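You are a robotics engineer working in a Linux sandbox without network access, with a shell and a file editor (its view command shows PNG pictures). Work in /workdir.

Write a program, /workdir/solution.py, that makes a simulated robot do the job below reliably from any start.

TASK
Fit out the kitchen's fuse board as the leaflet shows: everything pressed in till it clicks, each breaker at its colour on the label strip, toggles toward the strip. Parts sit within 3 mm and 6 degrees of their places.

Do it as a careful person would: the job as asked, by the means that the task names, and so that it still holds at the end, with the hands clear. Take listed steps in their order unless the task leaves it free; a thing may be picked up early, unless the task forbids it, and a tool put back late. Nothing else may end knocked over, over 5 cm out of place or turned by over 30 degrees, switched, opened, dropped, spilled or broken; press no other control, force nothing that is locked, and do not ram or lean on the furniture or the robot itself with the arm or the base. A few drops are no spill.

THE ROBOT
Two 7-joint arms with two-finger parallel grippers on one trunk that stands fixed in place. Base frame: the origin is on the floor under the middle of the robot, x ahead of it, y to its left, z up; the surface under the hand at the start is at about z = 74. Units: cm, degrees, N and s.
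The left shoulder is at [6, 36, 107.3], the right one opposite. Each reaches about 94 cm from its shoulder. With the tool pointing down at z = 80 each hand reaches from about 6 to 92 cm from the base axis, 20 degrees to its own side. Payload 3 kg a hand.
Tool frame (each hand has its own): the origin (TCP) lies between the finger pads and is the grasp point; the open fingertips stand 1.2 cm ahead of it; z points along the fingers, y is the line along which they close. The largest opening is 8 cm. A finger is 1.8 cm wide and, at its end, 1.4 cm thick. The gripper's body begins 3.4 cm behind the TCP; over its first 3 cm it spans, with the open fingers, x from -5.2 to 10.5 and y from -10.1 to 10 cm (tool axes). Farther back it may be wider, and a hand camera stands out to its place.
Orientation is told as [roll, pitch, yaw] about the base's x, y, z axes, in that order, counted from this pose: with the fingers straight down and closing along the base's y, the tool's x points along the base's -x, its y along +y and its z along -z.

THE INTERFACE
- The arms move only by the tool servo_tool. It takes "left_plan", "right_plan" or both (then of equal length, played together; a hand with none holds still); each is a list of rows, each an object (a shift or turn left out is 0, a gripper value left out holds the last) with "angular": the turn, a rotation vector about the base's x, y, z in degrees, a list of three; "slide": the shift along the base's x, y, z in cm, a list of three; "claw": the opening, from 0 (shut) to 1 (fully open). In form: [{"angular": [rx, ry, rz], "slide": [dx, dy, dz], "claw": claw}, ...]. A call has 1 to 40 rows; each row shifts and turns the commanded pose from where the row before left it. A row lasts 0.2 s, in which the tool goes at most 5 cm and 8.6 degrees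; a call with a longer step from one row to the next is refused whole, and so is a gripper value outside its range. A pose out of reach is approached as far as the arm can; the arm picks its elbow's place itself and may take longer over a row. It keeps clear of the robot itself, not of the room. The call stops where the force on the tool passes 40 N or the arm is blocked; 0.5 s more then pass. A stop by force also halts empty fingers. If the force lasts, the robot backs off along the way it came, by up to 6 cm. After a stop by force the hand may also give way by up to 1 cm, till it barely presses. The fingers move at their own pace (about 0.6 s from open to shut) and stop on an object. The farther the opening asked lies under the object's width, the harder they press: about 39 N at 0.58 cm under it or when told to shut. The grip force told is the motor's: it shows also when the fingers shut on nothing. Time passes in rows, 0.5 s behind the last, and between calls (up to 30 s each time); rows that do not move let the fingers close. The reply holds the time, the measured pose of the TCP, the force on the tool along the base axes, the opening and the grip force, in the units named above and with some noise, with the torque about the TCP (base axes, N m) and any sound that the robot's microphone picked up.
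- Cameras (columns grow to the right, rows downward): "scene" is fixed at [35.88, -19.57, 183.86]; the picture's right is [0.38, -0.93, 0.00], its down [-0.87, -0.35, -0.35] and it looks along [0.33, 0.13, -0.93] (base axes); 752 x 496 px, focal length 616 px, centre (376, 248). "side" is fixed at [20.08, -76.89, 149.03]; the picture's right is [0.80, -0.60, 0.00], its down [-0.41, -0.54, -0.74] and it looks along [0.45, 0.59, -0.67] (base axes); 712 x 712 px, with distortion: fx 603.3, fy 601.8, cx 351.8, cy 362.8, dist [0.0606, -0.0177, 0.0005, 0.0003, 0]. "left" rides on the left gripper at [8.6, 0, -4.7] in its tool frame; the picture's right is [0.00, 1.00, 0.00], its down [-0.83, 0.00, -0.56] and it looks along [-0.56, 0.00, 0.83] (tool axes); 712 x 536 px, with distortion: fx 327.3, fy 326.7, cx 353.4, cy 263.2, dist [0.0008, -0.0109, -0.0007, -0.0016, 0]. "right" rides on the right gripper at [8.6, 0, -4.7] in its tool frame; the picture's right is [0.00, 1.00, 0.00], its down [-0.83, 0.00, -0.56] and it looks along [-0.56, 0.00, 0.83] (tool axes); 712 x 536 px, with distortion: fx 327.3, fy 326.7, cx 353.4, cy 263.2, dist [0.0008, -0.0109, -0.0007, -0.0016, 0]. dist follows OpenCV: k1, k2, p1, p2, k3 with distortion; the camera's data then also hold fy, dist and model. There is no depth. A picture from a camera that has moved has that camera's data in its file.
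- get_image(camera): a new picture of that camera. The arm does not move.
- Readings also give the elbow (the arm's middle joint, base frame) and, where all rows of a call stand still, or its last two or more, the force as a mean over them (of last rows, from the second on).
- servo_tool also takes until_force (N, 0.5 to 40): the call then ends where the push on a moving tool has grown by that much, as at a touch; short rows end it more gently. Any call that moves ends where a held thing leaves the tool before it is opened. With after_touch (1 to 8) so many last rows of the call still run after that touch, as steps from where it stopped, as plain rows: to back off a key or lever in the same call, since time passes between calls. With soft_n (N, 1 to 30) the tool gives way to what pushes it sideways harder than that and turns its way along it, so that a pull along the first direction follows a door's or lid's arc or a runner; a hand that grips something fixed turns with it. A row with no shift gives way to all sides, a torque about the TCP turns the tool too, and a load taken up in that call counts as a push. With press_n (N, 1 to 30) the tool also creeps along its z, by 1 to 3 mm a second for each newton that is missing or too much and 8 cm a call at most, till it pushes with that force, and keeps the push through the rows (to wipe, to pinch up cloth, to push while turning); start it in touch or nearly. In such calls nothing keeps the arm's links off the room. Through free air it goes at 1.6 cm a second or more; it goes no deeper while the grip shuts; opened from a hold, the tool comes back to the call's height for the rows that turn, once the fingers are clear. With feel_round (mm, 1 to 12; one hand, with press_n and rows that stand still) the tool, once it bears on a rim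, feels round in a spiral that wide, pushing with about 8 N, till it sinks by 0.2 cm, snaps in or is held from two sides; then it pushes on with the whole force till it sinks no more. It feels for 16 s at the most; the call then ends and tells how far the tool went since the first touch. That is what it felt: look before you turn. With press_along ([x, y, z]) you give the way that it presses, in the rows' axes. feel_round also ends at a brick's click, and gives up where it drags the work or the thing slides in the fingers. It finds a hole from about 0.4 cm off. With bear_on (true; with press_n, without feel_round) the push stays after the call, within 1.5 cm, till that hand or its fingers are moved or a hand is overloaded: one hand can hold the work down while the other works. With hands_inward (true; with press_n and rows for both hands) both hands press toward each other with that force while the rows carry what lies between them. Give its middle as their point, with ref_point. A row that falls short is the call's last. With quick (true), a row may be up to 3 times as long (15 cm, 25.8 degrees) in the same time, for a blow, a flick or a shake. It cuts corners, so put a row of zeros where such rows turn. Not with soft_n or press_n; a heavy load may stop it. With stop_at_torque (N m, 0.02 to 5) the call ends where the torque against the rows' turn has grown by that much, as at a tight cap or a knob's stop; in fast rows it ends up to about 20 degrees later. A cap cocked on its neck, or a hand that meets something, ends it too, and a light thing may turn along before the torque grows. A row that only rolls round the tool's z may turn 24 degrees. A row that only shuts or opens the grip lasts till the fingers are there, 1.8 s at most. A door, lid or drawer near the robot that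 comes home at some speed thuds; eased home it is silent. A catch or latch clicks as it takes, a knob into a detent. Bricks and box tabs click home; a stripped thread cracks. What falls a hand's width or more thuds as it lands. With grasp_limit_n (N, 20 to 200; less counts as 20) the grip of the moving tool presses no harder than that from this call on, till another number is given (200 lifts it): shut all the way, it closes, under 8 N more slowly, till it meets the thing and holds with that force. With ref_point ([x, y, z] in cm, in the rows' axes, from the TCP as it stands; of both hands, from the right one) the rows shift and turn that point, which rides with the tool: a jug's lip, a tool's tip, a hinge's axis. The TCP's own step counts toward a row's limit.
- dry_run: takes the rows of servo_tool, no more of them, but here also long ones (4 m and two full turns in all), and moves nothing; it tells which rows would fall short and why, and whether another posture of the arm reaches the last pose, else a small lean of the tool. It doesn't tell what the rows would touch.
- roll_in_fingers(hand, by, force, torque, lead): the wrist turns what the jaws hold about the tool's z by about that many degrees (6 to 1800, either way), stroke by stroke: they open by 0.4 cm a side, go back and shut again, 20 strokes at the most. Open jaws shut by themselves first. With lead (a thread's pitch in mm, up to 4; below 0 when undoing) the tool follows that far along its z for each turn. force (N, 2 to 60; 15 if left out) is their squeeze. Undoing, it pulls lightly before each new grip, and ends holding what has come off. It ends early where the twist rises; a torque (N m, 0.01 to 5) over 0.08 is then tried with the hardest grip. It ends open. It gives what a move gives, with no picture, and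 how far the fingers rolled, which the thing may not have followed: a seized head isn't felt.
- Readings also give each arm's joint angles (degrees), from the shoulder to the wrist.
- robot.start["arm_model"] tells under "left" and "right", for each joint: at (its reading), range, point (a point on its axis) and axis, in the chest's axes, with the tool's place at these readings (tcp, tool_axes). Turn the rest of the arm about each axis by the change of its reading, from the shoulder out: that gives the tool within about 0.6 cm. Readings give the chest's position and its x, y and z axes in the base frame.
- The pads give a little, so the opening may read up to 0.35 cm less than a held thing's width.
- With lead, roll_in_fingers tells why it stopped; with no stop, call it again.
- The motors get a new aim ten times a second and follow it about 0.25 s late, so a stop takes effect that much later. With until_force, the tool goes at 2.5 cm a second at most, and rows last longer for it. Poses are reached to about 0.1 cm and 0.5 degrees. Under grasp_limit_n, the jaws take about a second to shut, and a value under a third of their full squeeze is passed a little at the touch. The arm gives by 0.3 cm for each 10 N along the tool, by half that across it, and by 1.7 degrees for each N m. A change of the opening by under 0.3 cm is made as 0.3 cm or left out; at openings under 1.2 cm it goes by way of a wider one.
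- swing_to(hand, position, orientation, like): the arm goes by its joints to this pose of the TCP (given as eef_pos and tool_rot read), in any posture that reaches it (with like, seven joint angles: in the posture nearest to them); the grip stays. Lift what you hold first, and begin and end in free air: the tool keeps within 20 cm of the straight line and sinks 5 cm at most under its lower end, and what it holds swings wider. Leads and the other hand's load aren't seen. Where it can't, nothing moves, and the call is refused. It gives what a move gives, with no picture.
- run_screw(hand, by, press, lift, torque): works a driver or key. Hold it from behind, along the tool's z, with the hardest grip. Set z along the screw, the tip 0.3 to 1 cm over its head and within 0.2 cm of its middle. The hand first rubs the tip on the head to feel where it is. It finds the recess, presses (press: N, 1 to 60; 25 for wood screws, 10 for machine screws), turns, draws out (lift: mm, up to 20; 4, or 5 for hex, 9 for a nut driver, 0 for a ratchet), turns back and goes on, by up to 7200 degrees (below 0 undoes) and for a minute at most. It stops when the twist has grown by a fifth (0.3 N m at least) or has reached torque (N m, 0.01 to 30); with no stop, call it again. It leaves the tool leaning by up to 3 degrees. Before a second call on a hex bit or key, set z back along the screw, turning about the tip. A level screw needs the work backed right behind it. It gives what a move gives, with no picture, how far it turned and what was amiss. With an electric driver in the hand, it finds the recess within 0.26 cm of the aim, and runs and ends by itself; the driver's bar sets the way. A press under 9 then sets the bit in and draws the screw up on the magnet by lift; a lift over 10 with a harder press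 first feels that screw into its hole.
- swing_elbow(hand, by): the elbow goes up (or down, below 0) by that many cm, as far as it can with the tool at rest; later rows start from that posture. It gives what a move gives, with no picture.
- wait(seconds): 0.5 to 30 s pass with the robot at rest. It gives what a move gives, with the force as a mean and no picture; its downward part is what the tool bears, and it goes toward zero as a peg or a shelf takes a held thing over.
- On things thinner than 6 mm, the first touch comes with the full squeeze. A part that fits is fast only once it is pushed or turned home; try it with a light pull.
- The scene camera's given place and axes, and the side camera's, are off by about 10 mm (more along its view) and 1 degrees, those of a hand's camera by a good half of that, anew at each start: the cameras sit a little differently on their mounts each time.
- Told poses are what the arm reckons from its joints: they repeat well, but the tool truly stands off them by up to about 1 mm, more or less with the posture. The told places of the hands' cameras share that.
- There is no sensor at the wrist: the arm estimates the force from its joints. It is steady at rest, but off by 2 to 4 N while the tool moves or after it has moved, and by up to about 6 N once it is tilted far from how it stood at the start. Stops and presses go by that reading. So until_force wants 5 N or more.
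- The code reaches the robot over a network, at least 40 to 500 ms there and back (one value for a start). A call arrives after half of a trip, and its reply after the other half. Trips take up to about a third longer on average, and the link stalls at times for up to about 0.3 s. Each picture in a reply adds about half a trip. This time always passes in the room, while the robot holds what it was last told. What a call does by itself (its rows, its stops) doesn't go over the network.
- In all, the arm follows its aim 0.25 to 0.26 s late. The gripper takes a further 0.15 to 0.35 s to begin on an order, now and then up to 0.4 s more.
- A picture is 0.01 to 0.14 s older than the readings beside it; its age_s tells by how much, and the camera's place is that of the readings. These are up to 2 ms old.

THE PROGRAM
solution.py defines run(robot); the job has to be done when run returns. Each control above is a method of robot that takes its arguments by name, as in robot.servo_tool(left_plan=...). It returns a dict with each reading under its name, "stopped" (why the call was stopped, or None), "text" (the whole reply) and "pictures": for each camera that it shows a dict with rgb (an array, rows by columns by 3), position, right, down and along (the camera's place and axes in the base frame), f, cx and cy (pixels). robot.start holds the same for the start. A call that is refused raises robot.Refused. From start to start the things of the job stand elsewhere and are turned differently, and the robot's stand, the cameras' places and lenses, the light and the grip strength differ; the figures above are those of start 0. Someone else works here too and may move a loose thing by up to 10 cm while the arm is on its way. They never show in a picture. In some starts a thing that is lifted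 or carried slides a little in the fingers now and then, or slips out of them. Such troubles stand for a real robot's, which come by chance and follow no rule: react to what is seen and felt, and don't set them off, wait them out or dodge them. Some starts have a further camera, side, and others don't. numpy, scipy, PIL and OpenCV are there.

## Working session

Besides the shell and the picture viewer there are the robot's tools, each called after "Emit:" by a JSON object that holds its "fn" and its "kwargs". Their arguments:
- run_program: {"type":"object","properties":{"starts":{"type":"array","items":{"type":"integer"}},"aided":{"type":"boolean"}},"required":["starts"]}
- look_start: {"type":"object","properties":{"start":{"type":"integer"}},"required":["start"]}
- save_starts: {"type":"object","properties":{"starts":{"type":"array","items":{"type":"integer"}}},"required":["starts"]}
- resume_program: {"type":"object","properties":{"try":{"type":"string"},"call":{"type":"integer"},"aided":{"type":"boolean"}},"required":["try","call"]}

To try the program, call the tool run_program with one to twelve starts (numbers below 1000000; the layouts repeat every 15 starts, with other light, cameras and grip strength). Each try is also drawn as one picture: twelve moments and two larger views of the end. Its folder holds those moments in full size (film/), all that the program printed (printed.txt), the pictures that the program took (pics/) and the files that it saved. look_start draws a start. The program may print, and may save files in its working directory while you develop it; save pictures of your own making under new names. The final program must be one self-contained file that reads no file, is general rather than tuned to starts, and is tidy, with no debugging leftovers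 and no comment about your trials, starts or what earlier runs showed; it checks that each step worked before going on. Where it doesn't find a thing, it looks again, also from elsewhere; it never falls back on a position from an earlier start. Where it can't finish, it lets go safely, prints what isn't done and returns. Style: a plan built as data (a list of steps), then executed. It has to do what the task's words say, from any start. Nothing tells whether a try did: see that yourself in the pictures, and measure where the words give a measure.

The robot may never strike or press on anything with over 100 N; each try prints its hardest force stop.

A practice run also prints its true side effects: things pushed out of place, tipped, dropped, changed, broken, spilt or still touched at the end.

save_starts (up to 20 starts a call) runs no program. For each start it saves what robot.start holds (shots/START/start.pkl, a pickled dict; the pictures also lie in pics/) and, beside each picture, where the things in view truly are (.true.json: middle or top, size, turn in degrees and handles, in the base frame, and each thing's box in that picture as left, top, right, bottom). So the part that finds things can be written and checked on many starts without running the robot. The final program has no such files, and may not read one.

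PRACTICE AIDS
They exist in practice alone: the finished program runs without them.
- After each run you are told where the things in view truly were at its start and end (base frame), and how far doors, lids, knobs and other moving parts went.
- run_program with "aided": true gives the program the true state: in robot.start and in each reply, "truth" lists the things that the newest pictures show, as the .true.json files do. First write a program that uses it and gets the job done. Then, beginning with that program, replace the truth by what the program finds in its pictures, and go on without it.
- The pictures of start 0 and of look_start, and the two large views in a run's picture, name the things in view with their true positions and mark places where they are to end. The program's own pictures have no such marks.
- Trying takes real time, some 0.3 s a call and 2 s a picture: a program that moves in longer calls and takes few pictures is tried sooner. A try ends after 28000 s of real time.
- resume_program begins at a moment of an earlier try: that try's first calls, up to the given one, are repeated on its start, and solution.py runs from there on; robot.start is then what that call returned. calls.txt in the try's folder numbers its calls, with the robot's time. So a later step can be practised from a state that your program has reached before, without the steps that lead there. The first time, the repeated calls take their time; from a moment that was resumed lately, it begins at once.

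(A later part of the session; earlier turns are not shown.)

```bash
cd /workdir && cat src/30_view.py src/40_find.py
```

```text
# ------------------------------------------------------------------ pictures

class View:
    """One picture with its camera; `own` are the solids of the hand that took it."""

    def __init__(self, camera, picture, own=NOTHING):
        self.camera, self.own = camera, own
        self.rgb = picture["rgb"]
        self.smooth = cv2.GaussianBlur(self.rgb.astype(np.float32) / 255, (0, 0), 0.8)
        self.size = np.array(self.rgb.shape[1::-1])
        self.told = frame(picture["position"])
        self.told[:3, :3] = Rotation.from_matrix(np.array([picture[k] for k in ("right", "down", "along")]).T).as_matrix()
        self.pose = self.told
        self.focal = np.array([picture["f"], picture.get("fy", picture["f"])], float)
        self.centre = np.array([picture["cx"], picture["cy"]], float)
        self.distortion = np.array(picture.get("dist", np.zeros(5)), float)

    @property
    def eye(self):
        return self.pose[:3, 3]

    def correct(self, mount_error):
        self.pose = self.told @ frame(mount_error[:3], mount_error[3:])

    def project(self, points):
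        local = (points - self.eye) @ self.pose[:3, :3]
        depth = np.maximum(local[..., 2], 1e-3)
        x, y = np.clip(local[..., 0] / depth, -1.6, 1.6), np.clip(local[..., 1] / depth, -1.6, 1.6)
        k1, k2, p1, p2, k3 = self.distortion
        r = x * x + y * y
        gain = 1 + r * (k1 + r * (k2 + r * k3)) + 2 * (p1 * y + p2 * x)
        return np.stack([x * gain + p2 * r, y * gain + p1 * r], -1) * self.focal + self.centre

    def rays(self, pixels):
        lens = np.array([[self.focal[0], 0, self.centre[0]], [0, self.focal[1], self.centre[1]], [0, 0, 1]])
        plane = cv2.undistortPoints(np.asarray(pixels, float).reshape(-1, 1, 2), lens, self.distortion)[:, 0]
        return unit(np.c_[plane, np.ones(len(plane))] @ self.pose[:3, :3].T)

    def inside(self, pixels, border=0):
        return ((pixels >= border) & (pixels <= self.size - 1 - border)).all(-1)

    def sees(self, points, blockers=NOTHING):
        seen = self.inside(self.project(points), 4)
        seen[seen] = ~(self.own + blockers).hides(self.eye, points[seen])
        return seen

    def sample(self, pixels, image=None):
        """Interpolated values at a two-dimensional array of pixels."""
        return cv2.remap(self.smooth if image is None else image, pixels.astype(np.float32), None,
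                         cv2.INTER_LINEAR, borderMode=cv2.BORDER_REPLICATE)

    def edges_near(self, shape, pose, blockers, reach):
        """Seeks each visible outline sample's edge within `reach` cm across the outline.

        Returns the samples' points, the pixels found, their normals and the edges' strengths."""
        points = apply(pose, shape.outline[:, 0])
        tangents, facings = shape.outline[:, 1] @ pose[:3, :3].T, shape.outline[:, 2:] @ pose[:3, :3].T
        keep = ((facings * (self.eye - points)[:, None]).sum(2) >= 0).all(1)
        keep[keep] = self.sees(points[keep], blockers + shape.core.at(pose))
        keep &= np.linalg.norm(np.cross(tangents, unit(points - self.eye)), axis=1) > 0.35
        if not keep.any():
            return np.zeros((0, 3)), np.zeros((0, 2)), np.zeros((0, 2)), np.zeros(0)
        points = points[keep]
        pixels = self.project(points)
        along = unit(self.project(points + 0.01 * tangents[keep]) - pixels)
        across = along[:, ::-1] * (-1, 1)
        radius = np.clip(reach * self.focal[0] / np.linalg.norm(points - self.eye, axis=1), 2, 30)[:, None]
        steps = np.arange(-np.ceil(radius.max()) - 1.5, np.ceil(radius.max()) + 1.6, 0.5)
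        track = pixels[:, None] + steps[:, None] * across[:, None]
        profile = sum(self.sample(track + k * along[:, None]) for k in (-1.5, 0, 1.5)) / 3
        slope = np.linalg.norm(profile[:, 4:] - profile[:, :-4], axis=2) / 2
        before, peak, after, steps = slope[:, :-2], slope[:, 1:-1], slope[:, 2:], steps[3:-3]
        merit = peak * (peak >= before) * (peak > after) * np.exp(-(steps / radius) ** 2) * (abs(steps) <= radius)
        best = np.arange(len(points)), merit.argmax(1)
        bend = np.minimum(before[best] - 2 * peak[best] + after[best], -1e-9)
        shift = steps[best[1]] + np.clip(0.25 * (before[best] - after[best]) / bend, -0.5, 0.5)
        return points, pixels + shift[:, None] * across, across, peak[best] * (merit[best] > 0)


def solve(errors, values, spread, weights=1.0, tolerance=np.inf):
    """Robust Gauss-Newton steps for values that are expected within `spread` of zero."""
    for _ in range(3):
        error = errors(values)
        slopes = np.stack([(errors(values + 1e-3 * step) - error) * 1e3 for step in np.diag(spread)], 1)
        weighted = slopes.T * (weights / (1 + (error / tolerance) ** 2))
        values = values - spread * np.linalg.solve(weighted @ slopes + np.eye(len(values)),
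                                                   weighted @ error + values / spread)
    return values


def fit_outline(shape, views, arrange, spread, reaches, blockers=NOTHING, values=None):
    """Adjusts values till the shape's outline lies on the pictures' edges.

    arrange(values) returns the shape's pose. Also returns the share of the outline that found its edge."""
    spread = np.array(spread, float)
    values = np.zeros(len(spread)) if values is None else values
    for reach in reaches:
        pose = arrange(values)
        found = [view.edges_near(shape, pose, blockers, reach) for view in views]
        strength = np.concatenate([edges[3] for edges in found])
        if len(strength) < 8:
            return values, 0.0
        local = [apply(np.linalg.inv(pose), edges[0]) for edges in found]
        scale = np.concatenate([view.focal[0] / np.linalg.norm(edges[0] - view.eye, axis=1)
                                for view, edges in zip(views, found)])

        def errors(trial):
            moved = arrange(trial)
            return np.concatenate([((view.project(apply(moved, points)) - edges[1]) * edges[2]).sum(1)
                                   for view, points, edges in zip(views, local, found)])

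        tolerance = np.maximum(0.5, reach * scale / 4)
        weights = np.clip(strength / 0.04, 0, 1) ** 2 / (2 * tolerance) ** 2
        values = solve(errors, values, spread, weights, tolerance)
    return values, float(np.mean((abs(errors(values)) < np.maximum(1.0, 0.06 * scale)) & (strength > 0.01)))


def ground_grid(x_range, y_range, z, cell):
    x, y = np.meshgrid(np.arange(*x_range, cell), np.arange(*y_range, cell), indexing="ij")
    return np.stack([x, y, np.full(x.shape, z)], -1)


def match_board(view):
    """Where the pale tray with its rail and holes best matches a picture from afar, or None."""
    x, y, _ = ground_grid((-13.5, 13.6), (-19.5, 19.6), 0, 0.5).transpose(2, 0, 1)
    look = 1.0 * ((abs(x) < 11) & (abs(y) < 17)) - 0.3 * ((abs(x - RAIL_X) < 1.75) & (abs(y) < 15))
    look -= 1.5 * (np.hypot(x - HOLE_X, (y + 5) % 10 - 5) < 1.1) * (abs(y) < 12)
    look = ndimage.gaussian_filter(look, 1.0).astype(np.float32)
    pale = np.log(view.smooth + 0.02) @ np.float32([-0.5, 0, 1.5])
    best, pose = 0.6, None
    for yaw in range(-45, 46, 3):
        grid = apply(flat(70, 0, yaw), ground_grid((-60, 60), (-70, 70), 2.5, 0.5))
        score = cv2.matchTemplate(view.sample(view.project(grid), pale), look, cv2.TM_CCOEFF_NORMED)
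        i, j = np.unravel_index(score.argmax(), score.shape)
        if score[i, j] > best:
            best, pose = score[i, j], flat(*grid[i + x.shape[0] // 2, j + x.shape[1] // 2, :2], yaw)
    return pose


def sight_board(view, guess, within):
    """The board's pose in this picture's camera frame, sought up to `within` cm from a guess, or None."""
    if view.sees(apply(guess, BOARD.outline[:, 0])).mean() < 0.6:
        return None
    steps = 1.2 * np.arange(-round(within / 1.2), round(within / 1.2) + 1)
    for shift in sorted(itertools.product(steps, steps, (0, -1.5, 1.5)), key=np.linalg.norm):
        start = frame(view.pose[:3, :3] @ shift) @ guess
        values, share = fit_outline(BOARD, [view], lambda v: nudged(start, v), [1.0] * 6,
                                    (1.0, 0.8, 0.6, 0.45, 0.3, 0.2, 0.15, 0.15))
        if share > 0.87:
            return np.linalg.inv(view.pose) @ nudged(start, values)
    return None


def calibrate(sightings):
    """The board's pose and each camera's mounting error that explain the board as each view saw it."""
    board = flat(*np.median([(*pose[:2, 3], yaw_of(pose)) for pose in
                             (view.told @ seen for view, seen in sightings.items())], axis=0))
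    cameras = sorted({view.camera for view in sightings})
    marks = np.array([(x, y, FLOOR) for x in (-8, 8) for y in (-10, 10)])

    def errors(values):
        points, mounts = apply(nudged(board, (*values[:2], 0, 0, 0, values[2])), marks), values[3:].reshape(-1, 2, 3)
        return np.ravel([apply(np.linalg.inv(view.told @ frame(*mounts[cameras.index(view.camera)])), points)
                         - apply(seen, marks) for view, seen in sightings.items()]) / 0.1

    spread = np.array([3, 3, 3] + [0.5, 0.5, 1.0, 0.6, 0.6, 0.6] * len(cameras))
    values = solve(errors, np.zeros(len(spread)), spread)
    values = solve(errors, values, spread, tolerance=1.5)
    return nudged(board, (*values[:2], 0, 0, 0, values[2])), dict(zip(cameras, values[3:].reshape(-1, 6)))
# ------------------------------------------------------------ finding things

# Material, then mean and spread of (redness, yellowness, lightness) as logarithms relative to the tray's floor.
COLOURS = (("grey", (0.06, 0.09, -0.7), (0.04, 0.05, 0.2)), ("grey", (0, -0.01, -0.2), (0.025, 0.04, 0.25)),
           ("black", (0.06, 0.07, -1.5), (0.06, 0.08, 0.25)), ("black", (0, -0.03, -1.1), (0.03, 0.04, 0.2)),
           ("red", (0.85, 0.5, -0.35), (0.2, 0.13, 0.3)), ("orange", (0.5, 0.95, -0.3), (0.08, 0.22, 0.3)),
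           ("green", (-0.5, 0.2, -0.8), (0.18, 0.14, 0.35)), ("blue", (-0.22, -0.52, -0.8), (0.1, 0.18, 0.35)),
           ("purple", (0.3, -0.38, -0.55), (0.08, 0.1, 0.35)), ("brass", (0.1, 0.8, -0.7), (0.2, 0.25, 0.4)))
# The turns from upright at which each sort of part can lie on a level surface.
RESTS = {"grommet": [(0, turn, 0) for turn in (0, 53, 90, 180)],
         "bar": [(0, turn, 0) for turn in (0, 90, -90, 180)],
         "module": [(0, 0, 0), (90, 0, 0), (-90, 0, 0), (0, 90, 0), (0, -90, 0), (0, 180, 0)]}
HALF_TURN = frame(turn=(0, 0, 180))


@dataclass(eq=False)
class Part:
    kind: str
    pose: np.ndarray
    quality: float = 1.0

    @property
    def shape(self):
        return SHAPES[self.kind]

    @property
    def sort(self):
        return self.kind.split()[-1]

    @property
    def solids(self):
        return self.shape.solids.at(self.pose)

    @property
    def centre(self):
        return apply(self.pose, self.shape.centre)

    @property
    def has_toggle(self):
        return self.sort == "module" and self.kind != "white module"

    @property
    def standing(self):
        """Upright on the table."""
        return self.pose[2, 2] > 0.995 and abs(self.pose[2, 3] - TABLE_Z) < 0.25


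def solids_of(parts):
    return sum((part.solids for part in parts), NOTHING)


def hues(rgb, white):
    red, green, blue = np.moveaxis(np.log(rgb / white + 0.03), -1, 0)
    return np.stack([red - green, (red + green) / 2 - blue, np.maximum(np.maximum(red, green), blue)], -1)


def learn_palette(views, board):
    """One camera's colours of the tray's floor and of the table around it."""
    def typical(local):
        points = apply(board, local.reshape(-1, 3))
        seen = [view.project(points)[view.sees(points, BOARD.solids.at(board))] for view in views]
        return np.median(np.concatenate([view.sample(pixels[None])[0] for view, pixels in zip(views, seen) if len(pixels)]), 0)

    return typical(ground_grid((0, 7), (-14, 14), FLOOR + 0.05, 0.5)), typical(ground_grid((-17, 15), (-45, 45), 0, 1.0))


def material_chances(rgb, palette):
    """For each material, how likely each colour is to be of it."""
    white, table = palette
    colour = hues(rgb, white).astype(np.float32)
    chances = np.zeros((len(MATERIALS),) + colour.shape[:-1], np.float32)
    for name, mean, spread in COLOURS + (("wood", hues(table, white) + (0.01, 0.02, -0.1), (0.04, 0.06, 0.28)),):
        distance = (((colour - np.float32(mean)) / np.float32(spread)) ** 2) @ np.ones(3, np.float32)
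        chances[MATERIALS.index(name)] += (1 + distance / 6) ** -4.5 / np.prod(spread)
    return chances / (chances.sum(0) + 0.2)


class Evidence:
    """A picture's materials through an ideal lens, and what the things found so far explain of them."""

    def __init__(self, view, palette):
        self.view, self.eye = view, view.eye
        self.width, self.height = view.size // 2
        lens = np.diag([*view.focal / 2, 1])
        lens[:2, 2] = view.centre / 2
        self.focal = lens[0, 0]
        self.matrix = lens @ np.linalg.inv(view.pose)[:3]
        v, u = np.indices((self.height, self.width))
        self.rays = (np.stack([u, v, np.ones_like(u)], -1) @ np.linalg.inv(self.matrix[:, :3]).T).astype(np.float32)
        self.chances = material_chances(view.sample(view.project(self.eye + self.rays)), palette)
        self.explained = self.chances[0].copy()
        self.depth = np.full(u.shape, 1e3, np.float32)
        self.depth[[0, -1]] = self.depth[:, [0, -1]] = 0
        self.explain(view.own)

    def explain(self, solids, materials=None):
        """Draws known solids in. Without materials, they account for whatever is seen there."""
        for i in range(len(solids.mid)):
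            corners = solids[[i]].corners() @ self.matrix[:, :3].T + self.matrix[:, 3]
            if corners[:, 2].max() < 1:
                continue
            pixels = corners[:, :2] / np.maximum(corners[:, 2:], 0.01)
            (u0, v0), (u1, v1) = np.clip([pixels.min(0), pixels.max(0) + 2], 0, 1e4).astype(int)
            patch = np.s_[v0:v1, u0:u1]
            depth = solids[[i]].entry(self.eye, self.rays[patch].reshape(-1, 3)).reshape(self.depth[patch].shape)
            nearer = depth < self.depth[patch]
            self.depth[patch][nearer] = depth[nearer]
            self.explained[patch][nearer] = 1 if materials is None else self.chances[materials[i]][patch][nearer]

    def locate(self, projected):
        """Flat pixel indices of points given as (u * depth, v * depth, depth), and whether they show."""
        depth = np.maximum(projected[2], 0.01)
        u = np.clip(projected[0] / depth + 0.5, 0, self.width - 1).astype(np.int32)
        v = np.clip(projected[1] / depth + 0.5, 0, self.height - 1).astype(np.int32)
        index = v * self.width + u
        return index, (depth < self.depth.take(index) + 0.3) & (depth > 1)

    def gain(self, index, materials):
        return self.chances.take(index + materials * self.depth.size) - self.explained.take(index)

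    def weigh(self, points):
        """Flat pixel indices of points, and how much this picture counts there."""
        projected = np.float32(self.matrix[:, :3]) @ np.float32(points.T) + np.float32(self.matrix[:, 3:])
        index, shows = self.locate(projected)
        return index, shows * np.minimum(1, self.focal / np.maximum(projected[2], 1) / 6) ** 2


def agreement(shape, poses, evidence, every=1):
    """For each pose, how much better the pictures are explained with the shape there (-1 to 1)."""
    points, normals = np.float32(shape.skin[::every].transpose(1, 2, 0))
    total, area = 0.0, 1e-3
    for seen in evidence:
        matrices = np.float32(seen.matrix @ poses).transpose(1, 0, 2)
        index, shows = seen.locate(matrices[..., :3] @ points + matrices[..., 3:])
        toward = np.einsum("nij,ni->nj", poses[:, :3, :3], seen.eye - poses[:, :3, 3]) - shape.centre
        weight = min(1, seen.focal / np.linalg.norm(toward[0]) / 6) ** 2
        facing = np.maximum(np.float32(weight * unit(toward)) @ normals, 0)
        total = total + (facing * shows * seen.gain(index, shape.skin_materials[::every])).sum(1)
        area = area + 0.2 * facing.sum(1) + 0.8 * (facing * shows).sum(1)
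    return total / area


def votes(evidence, points, value):
    """The pictures' weighted mean of value(picture, pixel indices) at each of a grid of points."""
    total, weights = 0.0, 0.15
    for seen in evidence:
        index, weight = seen.weigh(points.reshape(-1, 3))
        total, weights = total + weight * value(seen, index), weights + weight
    return (total / weights).reshape(points.shape[:-1])


def on_table(shape, poses):
    """The poses lowered or raised till the shape rests on the table."""
    lying = abs(poses[:, 2, :3]) * shape.solids.half[:, None]
    drop = np.where(shape.solids.round[:, None], np.hypot(lying[..., 0], lying[..., 1]) + lying[..., 2], lying.sum(2))
    rested = poses.copy()
    rested[:, 2, 3] = TABLE_Z - (shape.solids.mid @ poses[:, 2, :3].T - drop).min(0)
    return rested


def come_to_rest(shape, pose):
    """Where a part ends when it is let go on the table with a slight lean."""
    up = pose[:3, abs(pose[2, :3]).argmax()]
    lean = np.cross(up * np.sign(up[2]), UP)
    upright = nudged(pose, (0, 0, 0, *unit(lean) * np.degrees(np.arcsin(np.linalg.norm(lean)))), apply(pose, shape.centre))
    return on_table(shape, upright[None])[0]


class Relief:
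    """The height of whatever a part could lie on, over a grid on the table."""

    def __init__(self, grid, solids):
        self.corner, self.cell = grid[0, 0, :2], 0.25
        fine = ground_grid(*zip(self.corner, grid[-1, -1, :2]), TABLE_Z, self.cell)
        sky, depth = fine.mean((0, 1)) + 1e4 * UP, 1.0
        for i in range(len(solids)):
            depth = np.minimum(depth, solids[[i]].entry(sky, fine.reshape(-1, 3) - sky))
        self.heights = sky[2] - 1e4 * depth.reshape(fine.shape[:2])

    def under(self, points):
        cells = np.clip((points[..., :2] - self.corner) / self.cell + 0.5, 0, np.array(self.heights.shape) - 1).astype(int)
        return self.heights[cells[..., 0], cells[..., 1]]

    def lay(self, shape, poses):
        """The poses lowered or raised till the shape touches what is under it."""
        points = shape.hull @ poses[:, :3, :3].transpose(0, 2, 1) + poses[:, None, :3, 3]
        return raised(poses, (self.under(points) - points[..., 2]).max(1, keepdims=True))


def climb(shape, poses, evidence, spread, rng, rounds=6, keep=20, relief=None):
    """Random hill climbing from the best of many poses; returns the poses reached, best first."""
    poses = poses[np.argsort(-agreement(shape, poses, evidence, 2))[:keep]]
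    for size in np.geomspace(1, 0.2, rounds):
        changes = rng.normal(size=(len(poses), 24, 6)) * spread * size * (np.arange(24) > 0)[:, None]
        trials = nudged(poses[:, None], changes, (poses[:, :3, :3] @ shape.centre + poses[:, :3, 3])[:, None]).reshape(-1, 4, 4)
        trials = relief.lay(shape, trials) if relief else trials
        merit = agreement(shape, trials, evidence).reshape(len(poses), -1)
        poses = trials[24 * np.arange(len(poses)) + merit.argmax(1)][np.argsort(-merit.max(1))][:max(4, len(poses) * 3 // 4)]
    return poses


def refine(shape, pose, views, blockers, spread, reaches=(0.5, 0.3, 0.2, 0.15)):
    """The pose fitted to the pictures' edges, and the share of the outline that was found."""
    pivot = apply(pose, shape.centre)
    values, share = fit_outline(shape, views, lambda v: nudged(pose, v, pivot), np.maximum(spread, 1e-4), reaches, blockers)
    return nudged(pose, values, pivot), share


def find_table(evidence, board):
    """A grid over the table around the board, and each point's distance from the table's edge."""
    x, y = board[:2, 3]
    grid = ground_grid((x - 35, x + 28), (y - 64, y + 64), TABLE_Z, 0.5)
    wood = votes(evidence, grid, lambda seen, index: seen.chances[0].take(index)) > 0.5
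    cells = np.argwhere(ndimage.binary_opening(wood, np.ones((9, 9))))[:, ::-1]
    top = cv2.fillConvexPoly(np.zeros(wood.shape, np.uint8), cv2.convexHull(cells.astype(np.int32)), 1)
    return grid, 0.5 * ndimage.distance_transform_edt(np.pad(top, 1))[1:-1, 1:-1]


def find_leaflet(evidence, board, rng):
    """The solids of the leaflet that leans behind the board, and of its foot."""
    changes = rng.uniform((8, -30, 0, 0, 0, -40), (35, 30, 0, 0, 0, 40), (4000, 6))
    pose = climb(LEAFLET, nudged(board, changes) @ LEAFLET_LEAN, evidence, (2, 2, 0, 0, 0, 4), rng)[0]
    pose, _ = refine(LEAFLET, pose, [seen.view for seen in evidence], NOTHING, (1, 1, 0.1, 0.5, 0.5, 2), (2, 1.5, 1, 0.6, 0.4))
    if agreement(LEAFLET, pose[None], evidence)[0] < 0.3:
        return NOTHING
    return LEAFLET.solids.at(pose) + LEAFLET_FOOT.at(flat(*pose[:2, 3], yaw_of(pose)))


def toggle_lead(part, views, blockers):
    """Above 0 if a module's toggle looks to be where its pose has it, below 0 if at the other end."""
    toggle, merits = part.shape.solids[-1], []
    marks = toggle.mid + np.outer(np.linspace(-0.6, 0.6, 5), toggle.half * (0, 1, 0))
    dark = MATERIALS[part.shape.materials[-1]] == "black"
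    clear = [view for view in views
             if view.sees(apply(part.pose, np.r_[marks, marks * (-1, 1, 1)]), blockers + part.solids[:2]).all()]
    for pose in (part.pose, part.pose @ HALF_TURN):
        edges = [view.edges_near(part.shape, pose, blockers, 0.1) for view in views]
        strength = np.concatenate([found[3][apply(np.linalg.inv(pose), found[0])[:, 2] > 6.65] for found in edges])
        shade = sum(np.log(view.sample(view.project(apply(pose, marks))[None]).mean() + 0.03) for view in clear)
        merits.append(np.minimum(strength / 0.03, 1).sum() / (len(strength) + 5) - 0.1 * dark * shade)
    return merits[0] - merits[1]


def settle(part, evidence, blockers, spread):
    """The part fitted to the edges, turned the way round that the pictures show, and rated."""
    views = [seen.view for seen in evidence]
    if not views:
        return Part(part.kind, part.pose, 0.0)
    pose, _ = refine(part.shape, part.pose, views, blockers, spread)
    reverse = toggle_lead(Part(part.kind, pose), views, blockers) < 0 if part.has_toggle else pose[0, 0] < 0
    pose, share = refine(part.shape, pose @ HALF_TURN if reverse else pose, views, blockers, spread, (0.2, 0.15))
    return Part(part.kind, pose, share * agreement(part.shape, pose[None], evidence)[0])


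def best_views(evidence, point, count=5):
    worth = [seen.weigh(point + 1.5 * CORNERS)[1].mean() for seen in evidence]
    return [evidence[i] for i in np.argsort(worth)[::-1][:count] if worth[i] > 0]


def likely_places(kind, evidence, points, allowed, count):
    """The points, out of layers of a grid, where a kind's own colour stands out most and is not yet explained."""
    heat = votes(evidence, points, lambda seen, index: seen.gain(index, SHAPES[kind].materials[0]))
    heat = (ndimage.gaussian_filter(heat, (0, 1, 1)) - ndimage.gaussian_filter(heat.clip(0), (0, 8, 8))) * allowed
    places = []
    while len(places) < count and heat.max() > 0.05:
        places.append(points.reshape(-1, 3)[heat.argmax()])
        heat[np.linalg.norm(points - places[-1], axis=-1) < 4] = 0
    return places


def poses_near(shape, place, rest, rng, lean=0):
    """Random poses of a shape, lying at or near a rest, with its first solid near a place."""
    poses = frame(turn=rng.normal(size=(800, 3)) * lean) @ frame(turn=rng.uniform(-180, 180, (800, 1)) * UP) @ frame(turn=rest)
    poses[:, :3, 3] = place + rng.normal(size=(800, 3)) * 0.7 - poses[:, :3, :3] @ shape.solids.mid[0]
    return poses


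def fit_standing(kind, place, evidence, blockers, rng):
    """The best match near a place for a part that stands on the table."""
    shape, near, spread = SHAPES[kind], best_views(evidence, place), np.array((0.6, 0.6, 0, 0, 0, 10))
    poses = climb(shape, on_table(shape, poses_near(shape, place, (0, 0, 0), rng)), near, spread, rng, 5, 8)
    return settle(Part(kind, poses[0]), near, blockers, spread / 2)


def fit_anyhow(kind, place, evidence, blockers, rng, relief):
    """The best match near a place for a part that may have fallen over, or else may lean on something."""
    shape, near, fits = SHAPES[kind], best_views(evidence, place), []
    for rest, leaning in itertools.product(RESTS[kind.split()[-1]], (False, True)):
        spread = np.array((0.6, 0.6, 0.3 * leaning, 10 * leaning, 10 * leaning, 10))
        poses = relief.lay(shape, poses_near(shape, place, rest, rng, 25 * leaning))
        part = settle(Part(kind, climb(shape, poses, near, spread, rng, 6 + 3 * leaning, 8, relief)[0]), near, blockers, spread / 2)
        fits.append((part.quality * (1 - 0.15 * leaning), part))
    return max(fits, key=lambda fit: fit[0])[1]


def read_strip(evidence, board):
    """The colours on the label strip from left to right, each with the middle of its place; [] if unreadable."""
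    places = PITCH * (7.5 - np.arange(16))
    points = apply(board, [[(STRIP_X, y + shift, RIM + 0.1) for shift in (-0.4, 0, 0.4)] for y in places])
    colours = list(MODULE_UNITS)
    chances = [votes(evidence, points, lambda seen, index: seen.chances[material].take(index)).mean(1)
               for material in (SHAPES[f"{colour} module"].materials[0] for colour in colours)]
    seen, labels = [colours[i] for i in np.argmax(chances, 0)], []
    while seen:
        colour, units, first = seen[0], MODULE_UNITS[seen[0]], 16 - len(seen)
        if seen[:units] != [colour] * units:
            return []
        labels.append((colour, places[first:first + units].mean()))
        seen = seen[units:]
    return labels
```

```bash
cd /workdir && cat src/50_arm.py src/60_grasp.py
```

```text
# -------------------------------------------------------------------- arms

DOWN = np.diag([-1.0, 1.0, -1.0, 1.0])
FULL_OPENING = 8.0
FULL_STRETCH = 71.8  # from the shoulder to the middle of the wrist
RESTING_JOINTS = [-38, -17, 0, 143, 0, 54, -38]
CAMERA_IN_TOOL = np.array([8.6, 0, -4.7])
GAZE_IN_TOOL = np.array([-0.44, 0, 0.9])
FOREARM = Solids.of([(-3.5, 19, -11.5, 11.5, -5, 5)])


class Trouble(Exception):
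    """A step did not go as it should."""


def tool_at(position, heading=0.0, lean=(0, 0, 0)):
    """The tool pointing down, turned to a heading and then leant by a level rotation vector."""
    return frame(position, lean) @ frame(turn=np.multiply.outer(heading, UP)) @ DOWN


def tilt_of(tools):
    return np.degrees(np.arccos(np.clip(-tools[..., 2, 2], -1, 1)))


class Arm:
    """What one arm can reach, and its moves."""

    def __init__(self, robot, side):
        self.robot, self.side, self.state = robot, side, robot.start
        self.shoulder = np.add(robot.start["chest position"], robot.start["arm_model"][side]["point"][0])
        self.outward = np.sign(self.shoulder[1])
        self.rest = tool_at(self.shoulder + (34, 27 * self.outward, -4))
        self.clicked = False

    def reading(self, name):
        return self.state[f"{self.side}_{name}"]

    @property
    def pose(self):
        turn = Rotation.from_euler("xyz", self.reading("tool_rot"), degrees=True).as_rotvec(degrees=True)
        return frame(self.reading("eef_pos"), turn) @ DOWN

    def wrist(self, tools):
        """The wrist's middle as seen from the shoulder, and the axis that it bends about."""
        along = tools[..., :3, 2]
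        flange = tools[..., :3, 3] - 20.7 * along - self.shoulder
        hinge = unit(np.cross(along, flange))
        return flange - 8.8 * np.cross(hinge, along), hinge

    def stretch(self, tools):
        return np.linalg.norm(self.wrist(tools)[0], axis=-1)

    def forearm(self, tools):
        wrist, hinge = self.wrist(tools)
        poses = frame(self.shoulder + wrist)
        poses[..., :3, :3] = np.stack([-unit(wrist), hinge, np.cross(hinge, unit(wrist))], -1)
        return FOREARM.at(poses)

    def solids(self, tools, opening, closing_to):
        """The hand at each of a row of tool poses, with some room round its body, and then the forearms."""
        hands = hand_at(tools, opening, closing_to)
        return hands.grown(np.tile(0.2 * (FINGER_SIDES == 0), len(tools))[:, None]) + self.forearm(tools)

    def aimed_at(self, target, heading, height, tilt=0):
        """The tool's pose, as far as it is in reach, that aims the camera at a point from this much higher."""
        tool = tool_at((0, 0, 0), heading) @ frame(turn=(0, tilt, 0))
        gaze = tool[:3, :3] @ GAZE_IN_TOOL
        tool[:3, 3] = target + gaze * height / gaze[2] - tool[:3, :3] @ CAMERA_IN_TOOL
        return self.drawn_in(tool, 70)

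    def bearing(self, tools):
        """The tools' lean, their heading on the turn that the last joint allows, and that joint's twist."""
        along, place = tools[..., :3, 2], tools[..., :3, 3] - self.shoulder
        lean = unit(np.cross(along, UP)) * tilt_of(tools)[..., None]
        level = frame(turn=-lean) @ tools @ DOWN
        heading = np.degrees(np.arctan2(level[..., 1, 0], level[..., 0, 0]))
        azimuth = np.degrees(np.arctan2(place[..., 1], place[..., 0]))
        twist = (self.outward * (azimuth - heading) + 135) % 360 - 180
        return lean, azimuth - self.outward * (twist + 45), twist

    def strain(self, tools):
        """How awkward each tool pose is for this arm; inf if out of its reach."""
        tilt, stretch, twist = tilt_of(tools), self.stretch(tools), self.bearing(tools)[2]
        strain = (tilt / 30) ** 2 + np.exp(1.4 * np.minimum(stretch - 70.3, 2)) + (twist / 150) ** 8
        return np.where((tilt < 62) & (stretch < FULL_STRETCH) & (abs(twist) < 158), strain, np.inf)

    def drawn_in(self, tools, stretch):
        """The tool poses, shifted toward the shoulder where they would stretch the arm farther than this."""
        for _ in range(6):
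            excess = np.maximum(self.stretch(tools) - stretch, 0)[..., None]
            tools = frame(excess * unit((self.shoulder - tools[..., :3, 3]) * (1, 1, 0))) @ tools
        return tools

    def path(self, *waypoints):
        """Poses about a row apart through the waypoints, turning the way that the wrist can."""
        poses = [waypoints[0][None]]
        for ends in map(np.array, zip(waypoints, waypoints[1:])):
            lean, heading, _ = self.bearing(ends)
            start, end = np.c_[ends[:, :3, 3], heading, lean]
            count = max(np.linalg.norm((end - start)[:3]) / 3.5, np.linalg.norm((end - start)[3:]) / 7)
            steps = np.linspace(start, end, int(count) + 2)[1:]
            poses.append(self.drawn_in(tool_at(steps[:, :3], steps[:, 3], steps[:, 4:]), max(70.5, *self.stretch(ends))))
        return np.concatenate(poses)

    def can_follow(self, *waypoints):
        """Asks the robot whether the tool can go on from where it is through the waypoints."""
        poses = self.path(self.pose, *waypoints)
        poses = poses[np.linspace(0, len(poses) - 1, min(len(poses), 40)).round().astype(int)]
        rows = [{"slide": (b[:3, 3] - a[:3, 3]).tolist(), "angular": turn_between(a, b).tolist()}
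                for a, b in zip(poses, poses[1:])]
        try:
            return "fall short" not in self.robot.dry_run(**{f"{self.side}_plan": rows})["text"]
        except self.robot.Refused:
            return False

    def play(self, rows, **options):
        """Runs the rows; returns why they were stopped, or None."""
        for first in range(0, len(rows), 40):
            self.state = self.robot.servo_tool(**{f"{self.side}_plan": rows[first:first + 40]}, **options)
            self.clicked |= "snap" in self.state["text"]
            if self.state["stopped"]:
                break
        if "left the tool" in (self.state["stopped"] or ""):
            raise Trouble("the part left the fingers")
        return self.state["stopped"]

    def follow(self, poses, stride=4.5, **options):
        rows = []
        for a, b in zip(poses, poses[1:]):
            slide, turn = b[:3, 3] - a[:3, 3], turn_between(a, b)
            count = int(max(np.linalg.norm(slide) / stride, np.linalg.norm(turn) / 8)) + 1
            rows += [{"slide": (slide / count).tolist(), "angular": (turn / count).tolist()}] * count
        return self.play(rows + [{}], **options)

    def go(self, *waypoints, within=0.4, **options):
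        """Moves through the waypoints, and on till the tool is this near the last."""
        for remaining in (waypoints, waypoints[-1:], waypoints[-1:]):
            if self.follow(self.path(self.pose, *remaining), **options):
                raise Trouble("the hand met something on its way")
            miss = np.linalg.norm(self.pose[:3, 3] - waypoints[-1][:3, 3])
            miss = max(miss, np.linalg.norm(turn_between(self.pose, waypoints[-1])) / 6)
            if miss < within:
                return
        if miss > within + 0.3:
            raise Trouble("the arm did not get there")

    def raise_elbow(self):
        """Takes back the sideways drift of the elbow that long moves leave."""
        if abs(self.reading("joint angles")[2]) > 15:
            with suppress(self.robot.Refused):
                self.state = self.robot.swing_elbow(hand=self.side, by=20)

    def retire(self):
        """Goes out of the way, and into a plain posture."""
        if np.linalg.norm(self.pose[:3, 3] - self.rest[:3, 3]) > 2:
            self.go(raised(self.pose, max(TABLE_Z + 22 - self.pose[2, 3], 0)), self.rest, within=2)
        if abs(self.reading("joint angles")[2]) > 35:
            with suppress(self.robot.Refused):
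                self.state = self.robot.swing_to(hand=self.side, position=self.rest[:3, 3].tolist(),
                                                 orientation=[0, 0, 0], like=RESTING_JOINTS)

    def lower(self, tool, stride=0.25):
        """Goes slowly down toward a pose till it touches something; returns whether it did."""
        return bool(self.follow(np.array([self.pose, tool]), stride, until_force=6))

    def lift(self):
        """Rises clear in one row, which also takes back the give of a press."""
        self.play([{"slide": [0, 0, 4.5]}, {}])

    def feel(self):
        """Feels round, bearing lightly on a rim, till the held part sinks."""
        self.play([{}] * 3, press_n=8, press_along=[0, 0, -1], feel_round=3)

    def press(self):
        """Presses straight down, yielding sideways, and then harder if nothing has clicked."""
        self.play([{}] * 10, press_n=30, press_along=[0, 0, -1], soft_n=3)
        if not self.clicked:
            self.play([{"slide": [0, 0, -0.2]}] * 4 + [{}])

    def drag(self, shift):
        """Bears lightly on what is under the fingertips and draws it along."""
        count = int(np.linalg.norm(shift) / 0.3) + 1
        self.play([{}] * 3 + [{"slide": (shift / count).tolist()}] * count + [{}], press_n=8, press_along=[0, 0, -1])

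    def open(self, opening):
        """Sets the fingers this far apart; 0 grips."""
        self.play([{"claw": min(opening / FULL_OPENING, 1.0)}, {}, {}])

    @property
    def holding(self):
        return self.reading("finger_force") > 10 and self.reading("opening") > 0.4

# --------------------------------------------------------- choosing a grip

TABLE = Solids.of([(0, 200, -200, 200, TABLE_Z - 5, TABLE_Z)])
EXTRA_MOVE = 6.0
CLEARING = 2 * EXTRA_MOVE  # the cost of putting a neighbour aside
# For a part that has fallen over: the turns that it can rest at, each with the leans from which it tips into that.
TURNING_OVER = {"grommet": {(0, 0, 0): [(0, 20, 0)], (0, 90, 0): [(0, 102, 0)]},
                "bar": {(0, 0, 0): [(0, 15, 0), (0, -15, 0)], (0, 90, 0): [(0, 110, 0)], (0, -90, 0): [(0, -110, 0)]},
                "module": {turn: [] for turn in ((0, 0, 0), (90, 0, 0), (-90, 0, 0), (0, 90, 0), (0, -90, 0))}}


def grips_on(axis, span):
    """Tool poses that close along one axis of a box from all round it, the fingertips just inside its far faces."""
    box, closing = Solids.of(span), np.eye(3)[axis]
    start = np.eye(4)
    start[:3, 1:3] = np.c_[closing, UP if axis < 2 else (0, 1, 0)]
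    start[:3, 0] = np.cross(start[:3, 1], start[:3, 2])
    tools = frame(turn=np.outer(np.arange(0, 360, 5), closing)) @ start @ np.array([[np.eye(4)], [HALF_TURN]])
    across, along = tools[..., :3, 0], tools[..., :3, 2]
    depth = box.half - 1.2 * abs(along) - 0.9 * abs(across)
    tools[..., :3, 3] = box.mid + np.sign(along) * depth * (abs(along) > 0.45)
    return tools.reshape(-1, 4, 4)


def handles_of(kind):
    """Where the pads can bear on a part, as rows of closing axis, box and how much less it is liked."""
    if kind == "grommet":
        return [(1, (-1.3, 1.3, -1.49, 1.49, 0.87, 1.45), 0.5), (1, (-0.9, 0.9, -1.49, 1.49, 0.3, 1.45), 0)]
    if kind.endswith("bar"):
        return ([(1, (-x, x, -3.5, 3.5, z, 1.9), cost) for x, z, cost in ((1.3, 0.3, 0), (0.5, 0.3, 1), (1.3, 0.85, 2))]
                + [(0, (-0.7, 0.7, y - 1.3, y + 1.3, z, 1.9), cost + abs(y))
                   for y in (-2.5, -1.2, 0, 1.2, 2.5) for z, cost in ((0.3, 0.5), (0.85, 2))]
                + [(2, (-0.5, 0.5, -1.3, 1.3, 0, 2.5), 2)])
    side = SHAPES[kind].solids.half[0, 1]
    inner = (0.2 - side, side - 0.2)
    return ([(0, (-2.25, 2.25, -1.7, 1.1, 4.8, 6.6), 0), (0, (-2.25, 2.25, *inner, 4.8, 6.6), 0.5),
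             (2, (-0.4, 1.6, *inner, 0.4, 6.6), 2)]
            + [(1, (-1.3, 1.3, -side, side, z, 6.6), cost) for z, cost in ((3.4, 0.3), (4.6, 1))]
            + [(1, (x - 1.3, x + 1.3, -side, side, 0.4, 3.4), 2) for x in (-2.3, 2.3)]
            + [(2, (x - 1.0, x + 1.0, *inner, 0, 4.62), 3) for x in (-3.4, 3.4)])


class Grips:
    """The ways to hold one kind of part, as tool poses in its frame by turn and grip.

    A grommet can be held at any turn. A bar can be taken by opposite corners, or askew across
    its sides, since the closing jaws then straighten it."""

    def __init__(self, kind):
        found = []
        for axis, span, cost in handles_of(kind):
            tools, width = grips_on(axis, span), span[2 * axis + 1] - span[2 * axis]
            gaps = hand_at(tools, width + 1.0).gaps(SHAPES[kind].solids, 1).reshape(len(tools), -1)
            found += [(tool, width, cost) for tool, gap in zip(tools, gaps) if gap[:6].min() > 0.1 and gap[6:].min() > 0.4]
        found += [(frame(turn=(0, 0, turn)) @ tool, 7.05, cost + 6) for tool, width, cost in found
                  if kind.endswith("bar") and width > 6 for turn in (-15, 15)]
        tools, self.widths, costs = map(np.array, zip(*found))
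        spins = np.arange(0, 360, 15 if kind == "grommet" else 360)
        self.skews = np.array((0, -15, 15, -30, 30, -45, 45) if kind.endswith("bar") else 0 * spins, float)[:, None]
        self.tools = frame(turn=spins[:, None, None] * UP) @ tools
        skews, off_centre = abs(self.skews), np.hypot(*tools[:, :2, 3].T)
        self.openings = np.minimum(self.widths + 1.6 + 3 * np.tan(np.radians(skews)), FULL_OPENING)
        self.costs = np.where(skews > np.select([self.widths > 2.8, abs(tools[:, 1, 3]) > 1.8], [0, 30], 45), np.inf,
                              costs + 3 * (skews > 0) + (skews / 12) ** 2)
        # Pressing home wants a push through the part's middle, and the camera above the part.
        slant, by_corners = tilt_of(tools) - (20 if kind == "grommet" else 10), abs(tools[:, :3, 1]).max(1) < 0.99
        self.pressing = 10 * np.maximum(off_centre - 1, 0) + (np.maximum(slant, 0) / 4) ** 2 + 100 * by_corners

    def at(self, pose, askew=False):
        """The tool poses on a part at a pose; those askew, which come last, only if asked for."""
        skews = self.skews if askew else self.skews[self.skews[:, 0] == 0]
        tools = pose @ self.tools
        return nudged(tools, skews[..., None] * (0, 0, 0, 0, 0, 1), tools[..., :3, 3])


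GRIPS = {kind: Grips(kind) for kind in SHAPES}


@dataclass
class Move:
    """One arm brings a part to a goal. The purpose is to "seat" it, to "park" it on the table or to "drag" it."""
    purpose: str
    arm: Arm
    part: Part
    goal: np.ndarray
    cost: float
    approach: np.ndarray
    grip: np.ndarray
    opening: float = 0.0
    width: float = 0.0
    choice: int = 0

    @property
    def ends(self):
        """The tool's poses as it takes the part and as it leaves it."""
        return self.part.pose @ self.approach, self.goal @ self.grip


def by_tool(values):
    """Sums up values of an arm's solids for each of the tool poses that they stand for."""
    hands, forearms = np.split(values, [len(values) // (len(HAND) + 1) * len(HAND)])
    return hands.reshape(-1, len(HAND)).sum(1) + forearms


def crowding(body, obstacles):
    """The cost of an arm's nearness to obstacles at each tool pose; inf where they would touch."""
    gaps = body.gaps(obstacles, 0.9)
    return by_tool(np.where(gaps < 0.15, np.inf, (0.9 - gaps) ** 2))


@dataclass
class Planner:
    """Chooses the next move among the things as they stand, shunning pairs of (arm, tool pose) that failed."""
    arms: list
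    table: tuple
    ground: Solids
    fixed: Solids
    parts: list
    shunned: list

    def obstacles(self, part):
        return self.fixed + solids_of(other for other in self.parts if other is not part)

    def pinning(self, *parts):
        """The planner for which these parts have to stay where they are."""
        return replace(self, fixed=self.fixed + solids_of(parts), parts=[p for p in self.parts if p not in parts])

    def rate(self, part, tools, openings, widths):
        """The cost of each of a row of tool poses for each arm, with that of clearing neighbours out of the way."""
        costs = np.array([arm.strain(tools) for arm in self.arms])
        for arm, arm_costs in zip(self.arms, costs):
            live = np.isfinite(arm_costs)
            body = arm.solids(tools[live], openings[live], widths[live])
            arm_costs[live] += np.where(by_tool(body.gaps(self.ground, 0.1) < 0.08), np.inf, crowding(body, self.fixed))
            for other in self.parts:
                if other is not part:
                    arm_costs[live] += np.minimum(crowding(body, other.solids), CLEARING)
        for arm, failed in self.shunned:
            unlike = np.linalg.norm((tools - failed)[:, :3] * (1, 1, 1, 0.1), axis=(1, 2))
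            costs[self.arms.index(arm)] += EXTRA_MOVE * np.maximum(1.5 - 2 * unlike, 0)
        return costs

    def ease(self, part, pose, askew=False, wanted=True):
        """The cost of holding a part at a pose, by arm, turn and grip."""
        grips = GRIPS[part.kind]
        tools = grips.at(pose, askew)
        own, openings, widths = np.broadcast_arrays(grips.costs[:len(tools)], grips.openings[:len(tools)], grips.widths)
        live = np.isfinite(own) & wanted & (tools[..., 2, 2] < -0.4) & (abs(tools[..., 2, 1]) < 0.7)
        costs = np.full((len(self.arms), *live.shape), np.inf, np.float32)
        costs[:, live] = self.rate(part, tools[live], openings[live], widths[live]) + own[live] / 2
        return costs

    def taking(self, part):
        return self.ease(part, part.pose, askew=True)

    def able(self, costs):
        return [arm for arm, arm_costs in zip(self.arms, costs) if arm_costs.min() <= costs.min() + EXTRA_MOVE]

    def spots(self, part, obstacles, arm_sets, count, ample=9):
        """Roomy places on the table within easy reach of one arm of each set, and what each costs."""
        points, margin = self.table[0][::3, ::3].reshape(-1, 3), self.table[1][::3, ::3].ravel()
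        points, margin = points[margin > 4], margin[margin > 4]
        room = Solids.of([(0, 0, 0, 0, 0, 7)]).at(frame(points)).gaps(obstacles, ample)
        costs = (ample - room) ** 2 / 16 + np.maximum(ample - margin, 0) ** 2 / 8 + np.linalg.norm(points - part.centre, axis=1) / 25
        reach = [np.min([np.hypot(*(points - arm.shoulder).T[:2]) for arm in arms], 0) for arms in arm_sets]
        merit, chosen = costs + (np.maximum(np.array(reach) - 85 + ample, 0) ** 2).sum(0) / 2, []
        merit[room < 2] = np.inf
        for _ in range(count):
            chosen.append(merit.argmin())
            merit[np.linalg.norm(points - points[chosen[-1]], axis=1) < 4] = np.inf
        return list(zip(points[chosen], costs[chosen]))

    def stops(self, part, ends, keep_clear=NOTHING):
        """Poses on the table that suit the grips used at the ends, with the costs of leaving and of retaking there."""
        obstacles, arm_sets = self.obstacles(part) + keep_clear, [self.able(costs) for costs in ends]
        among = self.pinning(*(other for other in self.parts if other is not part))
        wanted = np.full(len(GRIPS[part.kind].widths), not part.standing)
        for costs in ends:
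            wanted[np.argsort(costs.min((0, 1)))[:25]] = True
        if part.standing:
            rests, spots = {(0, 0, 0): []}, self.spots(part, obstacles, arm_sets, 10)
        else:
            rests, spots = TURNING_OVER[part.sort], self.spots(part, obstacles, arm_sets, 3)
            spots += [spot for arms in arm_sets for spot in self.spots(part, obstacles, [arms], 3, ample=13)]
        stops, yaws = [], range(0, 360, 360 if part.standing and part.kind == "grommet" else 30)
        for (point, cost), yaw, (rest, leans) in itertools.product({tuple(p): c for p, c in spots}.items(), yaws, rests.items()):
            poses = flat(0, 0, yaw) @ frame(turn=[rest, *leans])
            poses = on_table(part.shape, frame(point - poses[:, :3, :3] @ part.shape.centre) @ poses)
            if part.shape.solids.at(poses).gaps(obstacles, 1).min() >= 1:
                costs = [among.ease(part, pose, wanted=wanted) + cost / 2 for pose in poses]
                stops += [(pose, leaving + 2 * (leaving is not costs[0]), costs[0]) for pose, leaving in zip(poses, costs)]
        return stops

    def cheapest(self, part, taking, goals, seat=None):
        """The best move, given the cost of taking the part and pairs of (pose, cost of leaving it there)."""
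        grips = GRIPS[part.kind]
        totals = np.array([costs.min(1) for _, costs in goals]) + taking.min(1)
        goal, arm, choice = np.unravel_index(totals.argmin(), totals.shape)
        pose, leaving = goals[goal]
        here, there = ((costs[arm, :, choice].argmin(), choice) for costs in (taking, leaving))
        return Move("seat" if pose is seat else "park", self.arms[arm], part, pose, totals.min(),
                    np.linalg.inv(part.pose) @ grips.at(part.pose, askew=True)[here], grips.at(np.eye(4))[there],
                    grips.openings[here], grips.widths[choice], choice)

    def put_aside(self, part, taking, keep_clear=NOTHING):
        """The move that brings a part to a roomy place on the table."""
        goals = [(pose, leaving) for pose, leaving, _ in self.stops(part, [taking], keep_clear)]
        return self.cheapest(part, taking, goals or [(part.pose, taking[:, :1] + np.inf)])

    def refuge(self, move):
        """The move that puts down a part which is held and cannot go on."""
        holding = np.full((len(self.arms), *GRIPS[move.part.kind].costs.shape), np.inf)
        holding[self.arms.index(move.arm), 0, move.choice] = 0
        return self.put_aside(move.part, holding)

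    def detour(self, part, taking, seating, seat):
        """The first move of the easiest way to a seat by stops on the table."""
        goals, stops = [(seat, seating)], self.stops(part, [taking, seating])
        for _ in range(4):
            onward = np.min([costs.min(1) for _, costs in goals], 0)
            goals[1:] = [(pose, leaving + (retaking.min(1) + onward).min() + EXTRA_MOVE) for pose, leaving, retaking in stops]
        return self.cheapest(part, taking, goals, seat)

    def drags(self, part):
        """Moves that slide a part, under the shut fingertips, to where there are more ways to take it."""
        def hardship(pose):
            return -3 * np.log(np.exp(-self.ease(part, pose, askew=True) / 3.0).sum() + 1e-30)

        tops = apply(part.pose, part.shape.skin[:, 0])
        tops = tops[tops[:, 2] > tops[:, 2].max() - 0.1]
        tops = np.r_[tops[::len(tops) // 12 + 1], [tops.mean(0)]][:, None, None]
        tilts = np.arange(-45, 46, 15)[:, None, None]
        tools = tool_at((0, 0, 0), np.arange(0, 360, 15)) @ frame(turn=tilts * (0, 1, 0))
        tips = (tools[..., :3, :3] @ (np.sign(tilts) * (-0.9, 0, 0) + (0, 0, 1.2))[..., None])[..., 0]
        tools = (frame(tops - tips) @ tools).reshape(-1, 4, 4)
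        shut, now = np.zeros(len(tools)), hardship(part.pose)
        touching = self.rate(part, tools, shut, shut) + np.linalg.norm((tools[:, :3, 3] - part.centre)[:, :2], axis=1)
        grid, margin = self.table
        for length, angle in itertools.product((2.5, 5), np.radians(np.arange(0, 360, 45))) if touching.min() < np.inf else []:
            way = frame(np.linspace(0.5, length, 10)[:, None] * (np.cos(angle), np.sin(angle), 0))
            on_top = margin.flat[np.linalg.norm(grid - apply(way[-1], part.centre), axis=-1).argmin()] > 4
            if on_top and part.shape.solids.grown(-0.2).at(way @ part.pose).gaps(self.obstacles(part), 0).min() >= 0:
                then = hardship(way[-1] @ part.pose)
                costs = touching + self.rate(part, way[-1] @ tools, shut, shut) / 2 + then + length / 2
                arm, touch = np.unravel_index(costs.argmin(), costs.shape)
                grip = np.linalg.inv(part.pose) @ tools[touch]
                if then < now - 1:
                    yield Move("drag", self.arms[arm], part, way[-1] @ part.pose, costs.min() + 10 * EXTRA_MOVE, grip, grip)

    def easiest(self, parts, seat):
        """The first move of the easiest way to bring one of these parts to a seat, if its neighbours gave way."""
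        ways = [(part, self.taking(part), 1.5 * self.ease(part, seat) + GRIPS[part.kind].pressing) for part in parts]
        moves = [self.cheapest(part, taking, [(seat, seating)], seat) for part, taking, seating in ways]
        for part, taking, seating in sorted(ways, key=lambda way: way[1].min()):
            if min(move.cost for move in moves) > max(2 * EXTRA_MOVE, taking.min()):
                moves.append(self.detour(part, taking, seating, seat))
        if min(move.cost for move in moves) > 12 * EXTRA_MOVE:
            moves += [move for part in parts for move in self.drags(part)]
        return min(moves, key=lambda move: move.cost)

    def first_of(self, choose, keep_clear=NOTHING):
        """The move that choose(planner) gives, or one that takes a neighbour out of its way; None if there is none."""
        move = choose(self)
        if not np.isfinite(move.cost):
            return None
        body = move.arm.solids(np.array(move.ends), move.opening, move.width)
        blockers = [p for p in self.parts if p is not move.part and crowding(body, p.solids).max() >= CLEARING]
        if not blockers:
            return move
        blocker = min(blockers, key=lambda part: self.pinning(move.part).taking(part).min())
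        zone = keep_clear + body.grown(1.0)
        return (self.pinning(move.part).first_of(lambda rest: rest.put_aside(blocker, rest.taking(blocker), zone), zone)
                or self.pinning(blocker).first_of(choose, keep_clear))

    def next_move(self, kind, seat):
        """The next move toward seating a part of this kind, or None. One that fell on the board goes first."""
        parts = [part for part in self.parts if part.kind == kind]
        parts = [part for part in parts if part.solids.corners()[:, 2].min() > TABLE_Z + 1] or parts
        return self.first_of(lambda rest: rest.easiest([part for part in parts if part in rest.parts], seat))
```

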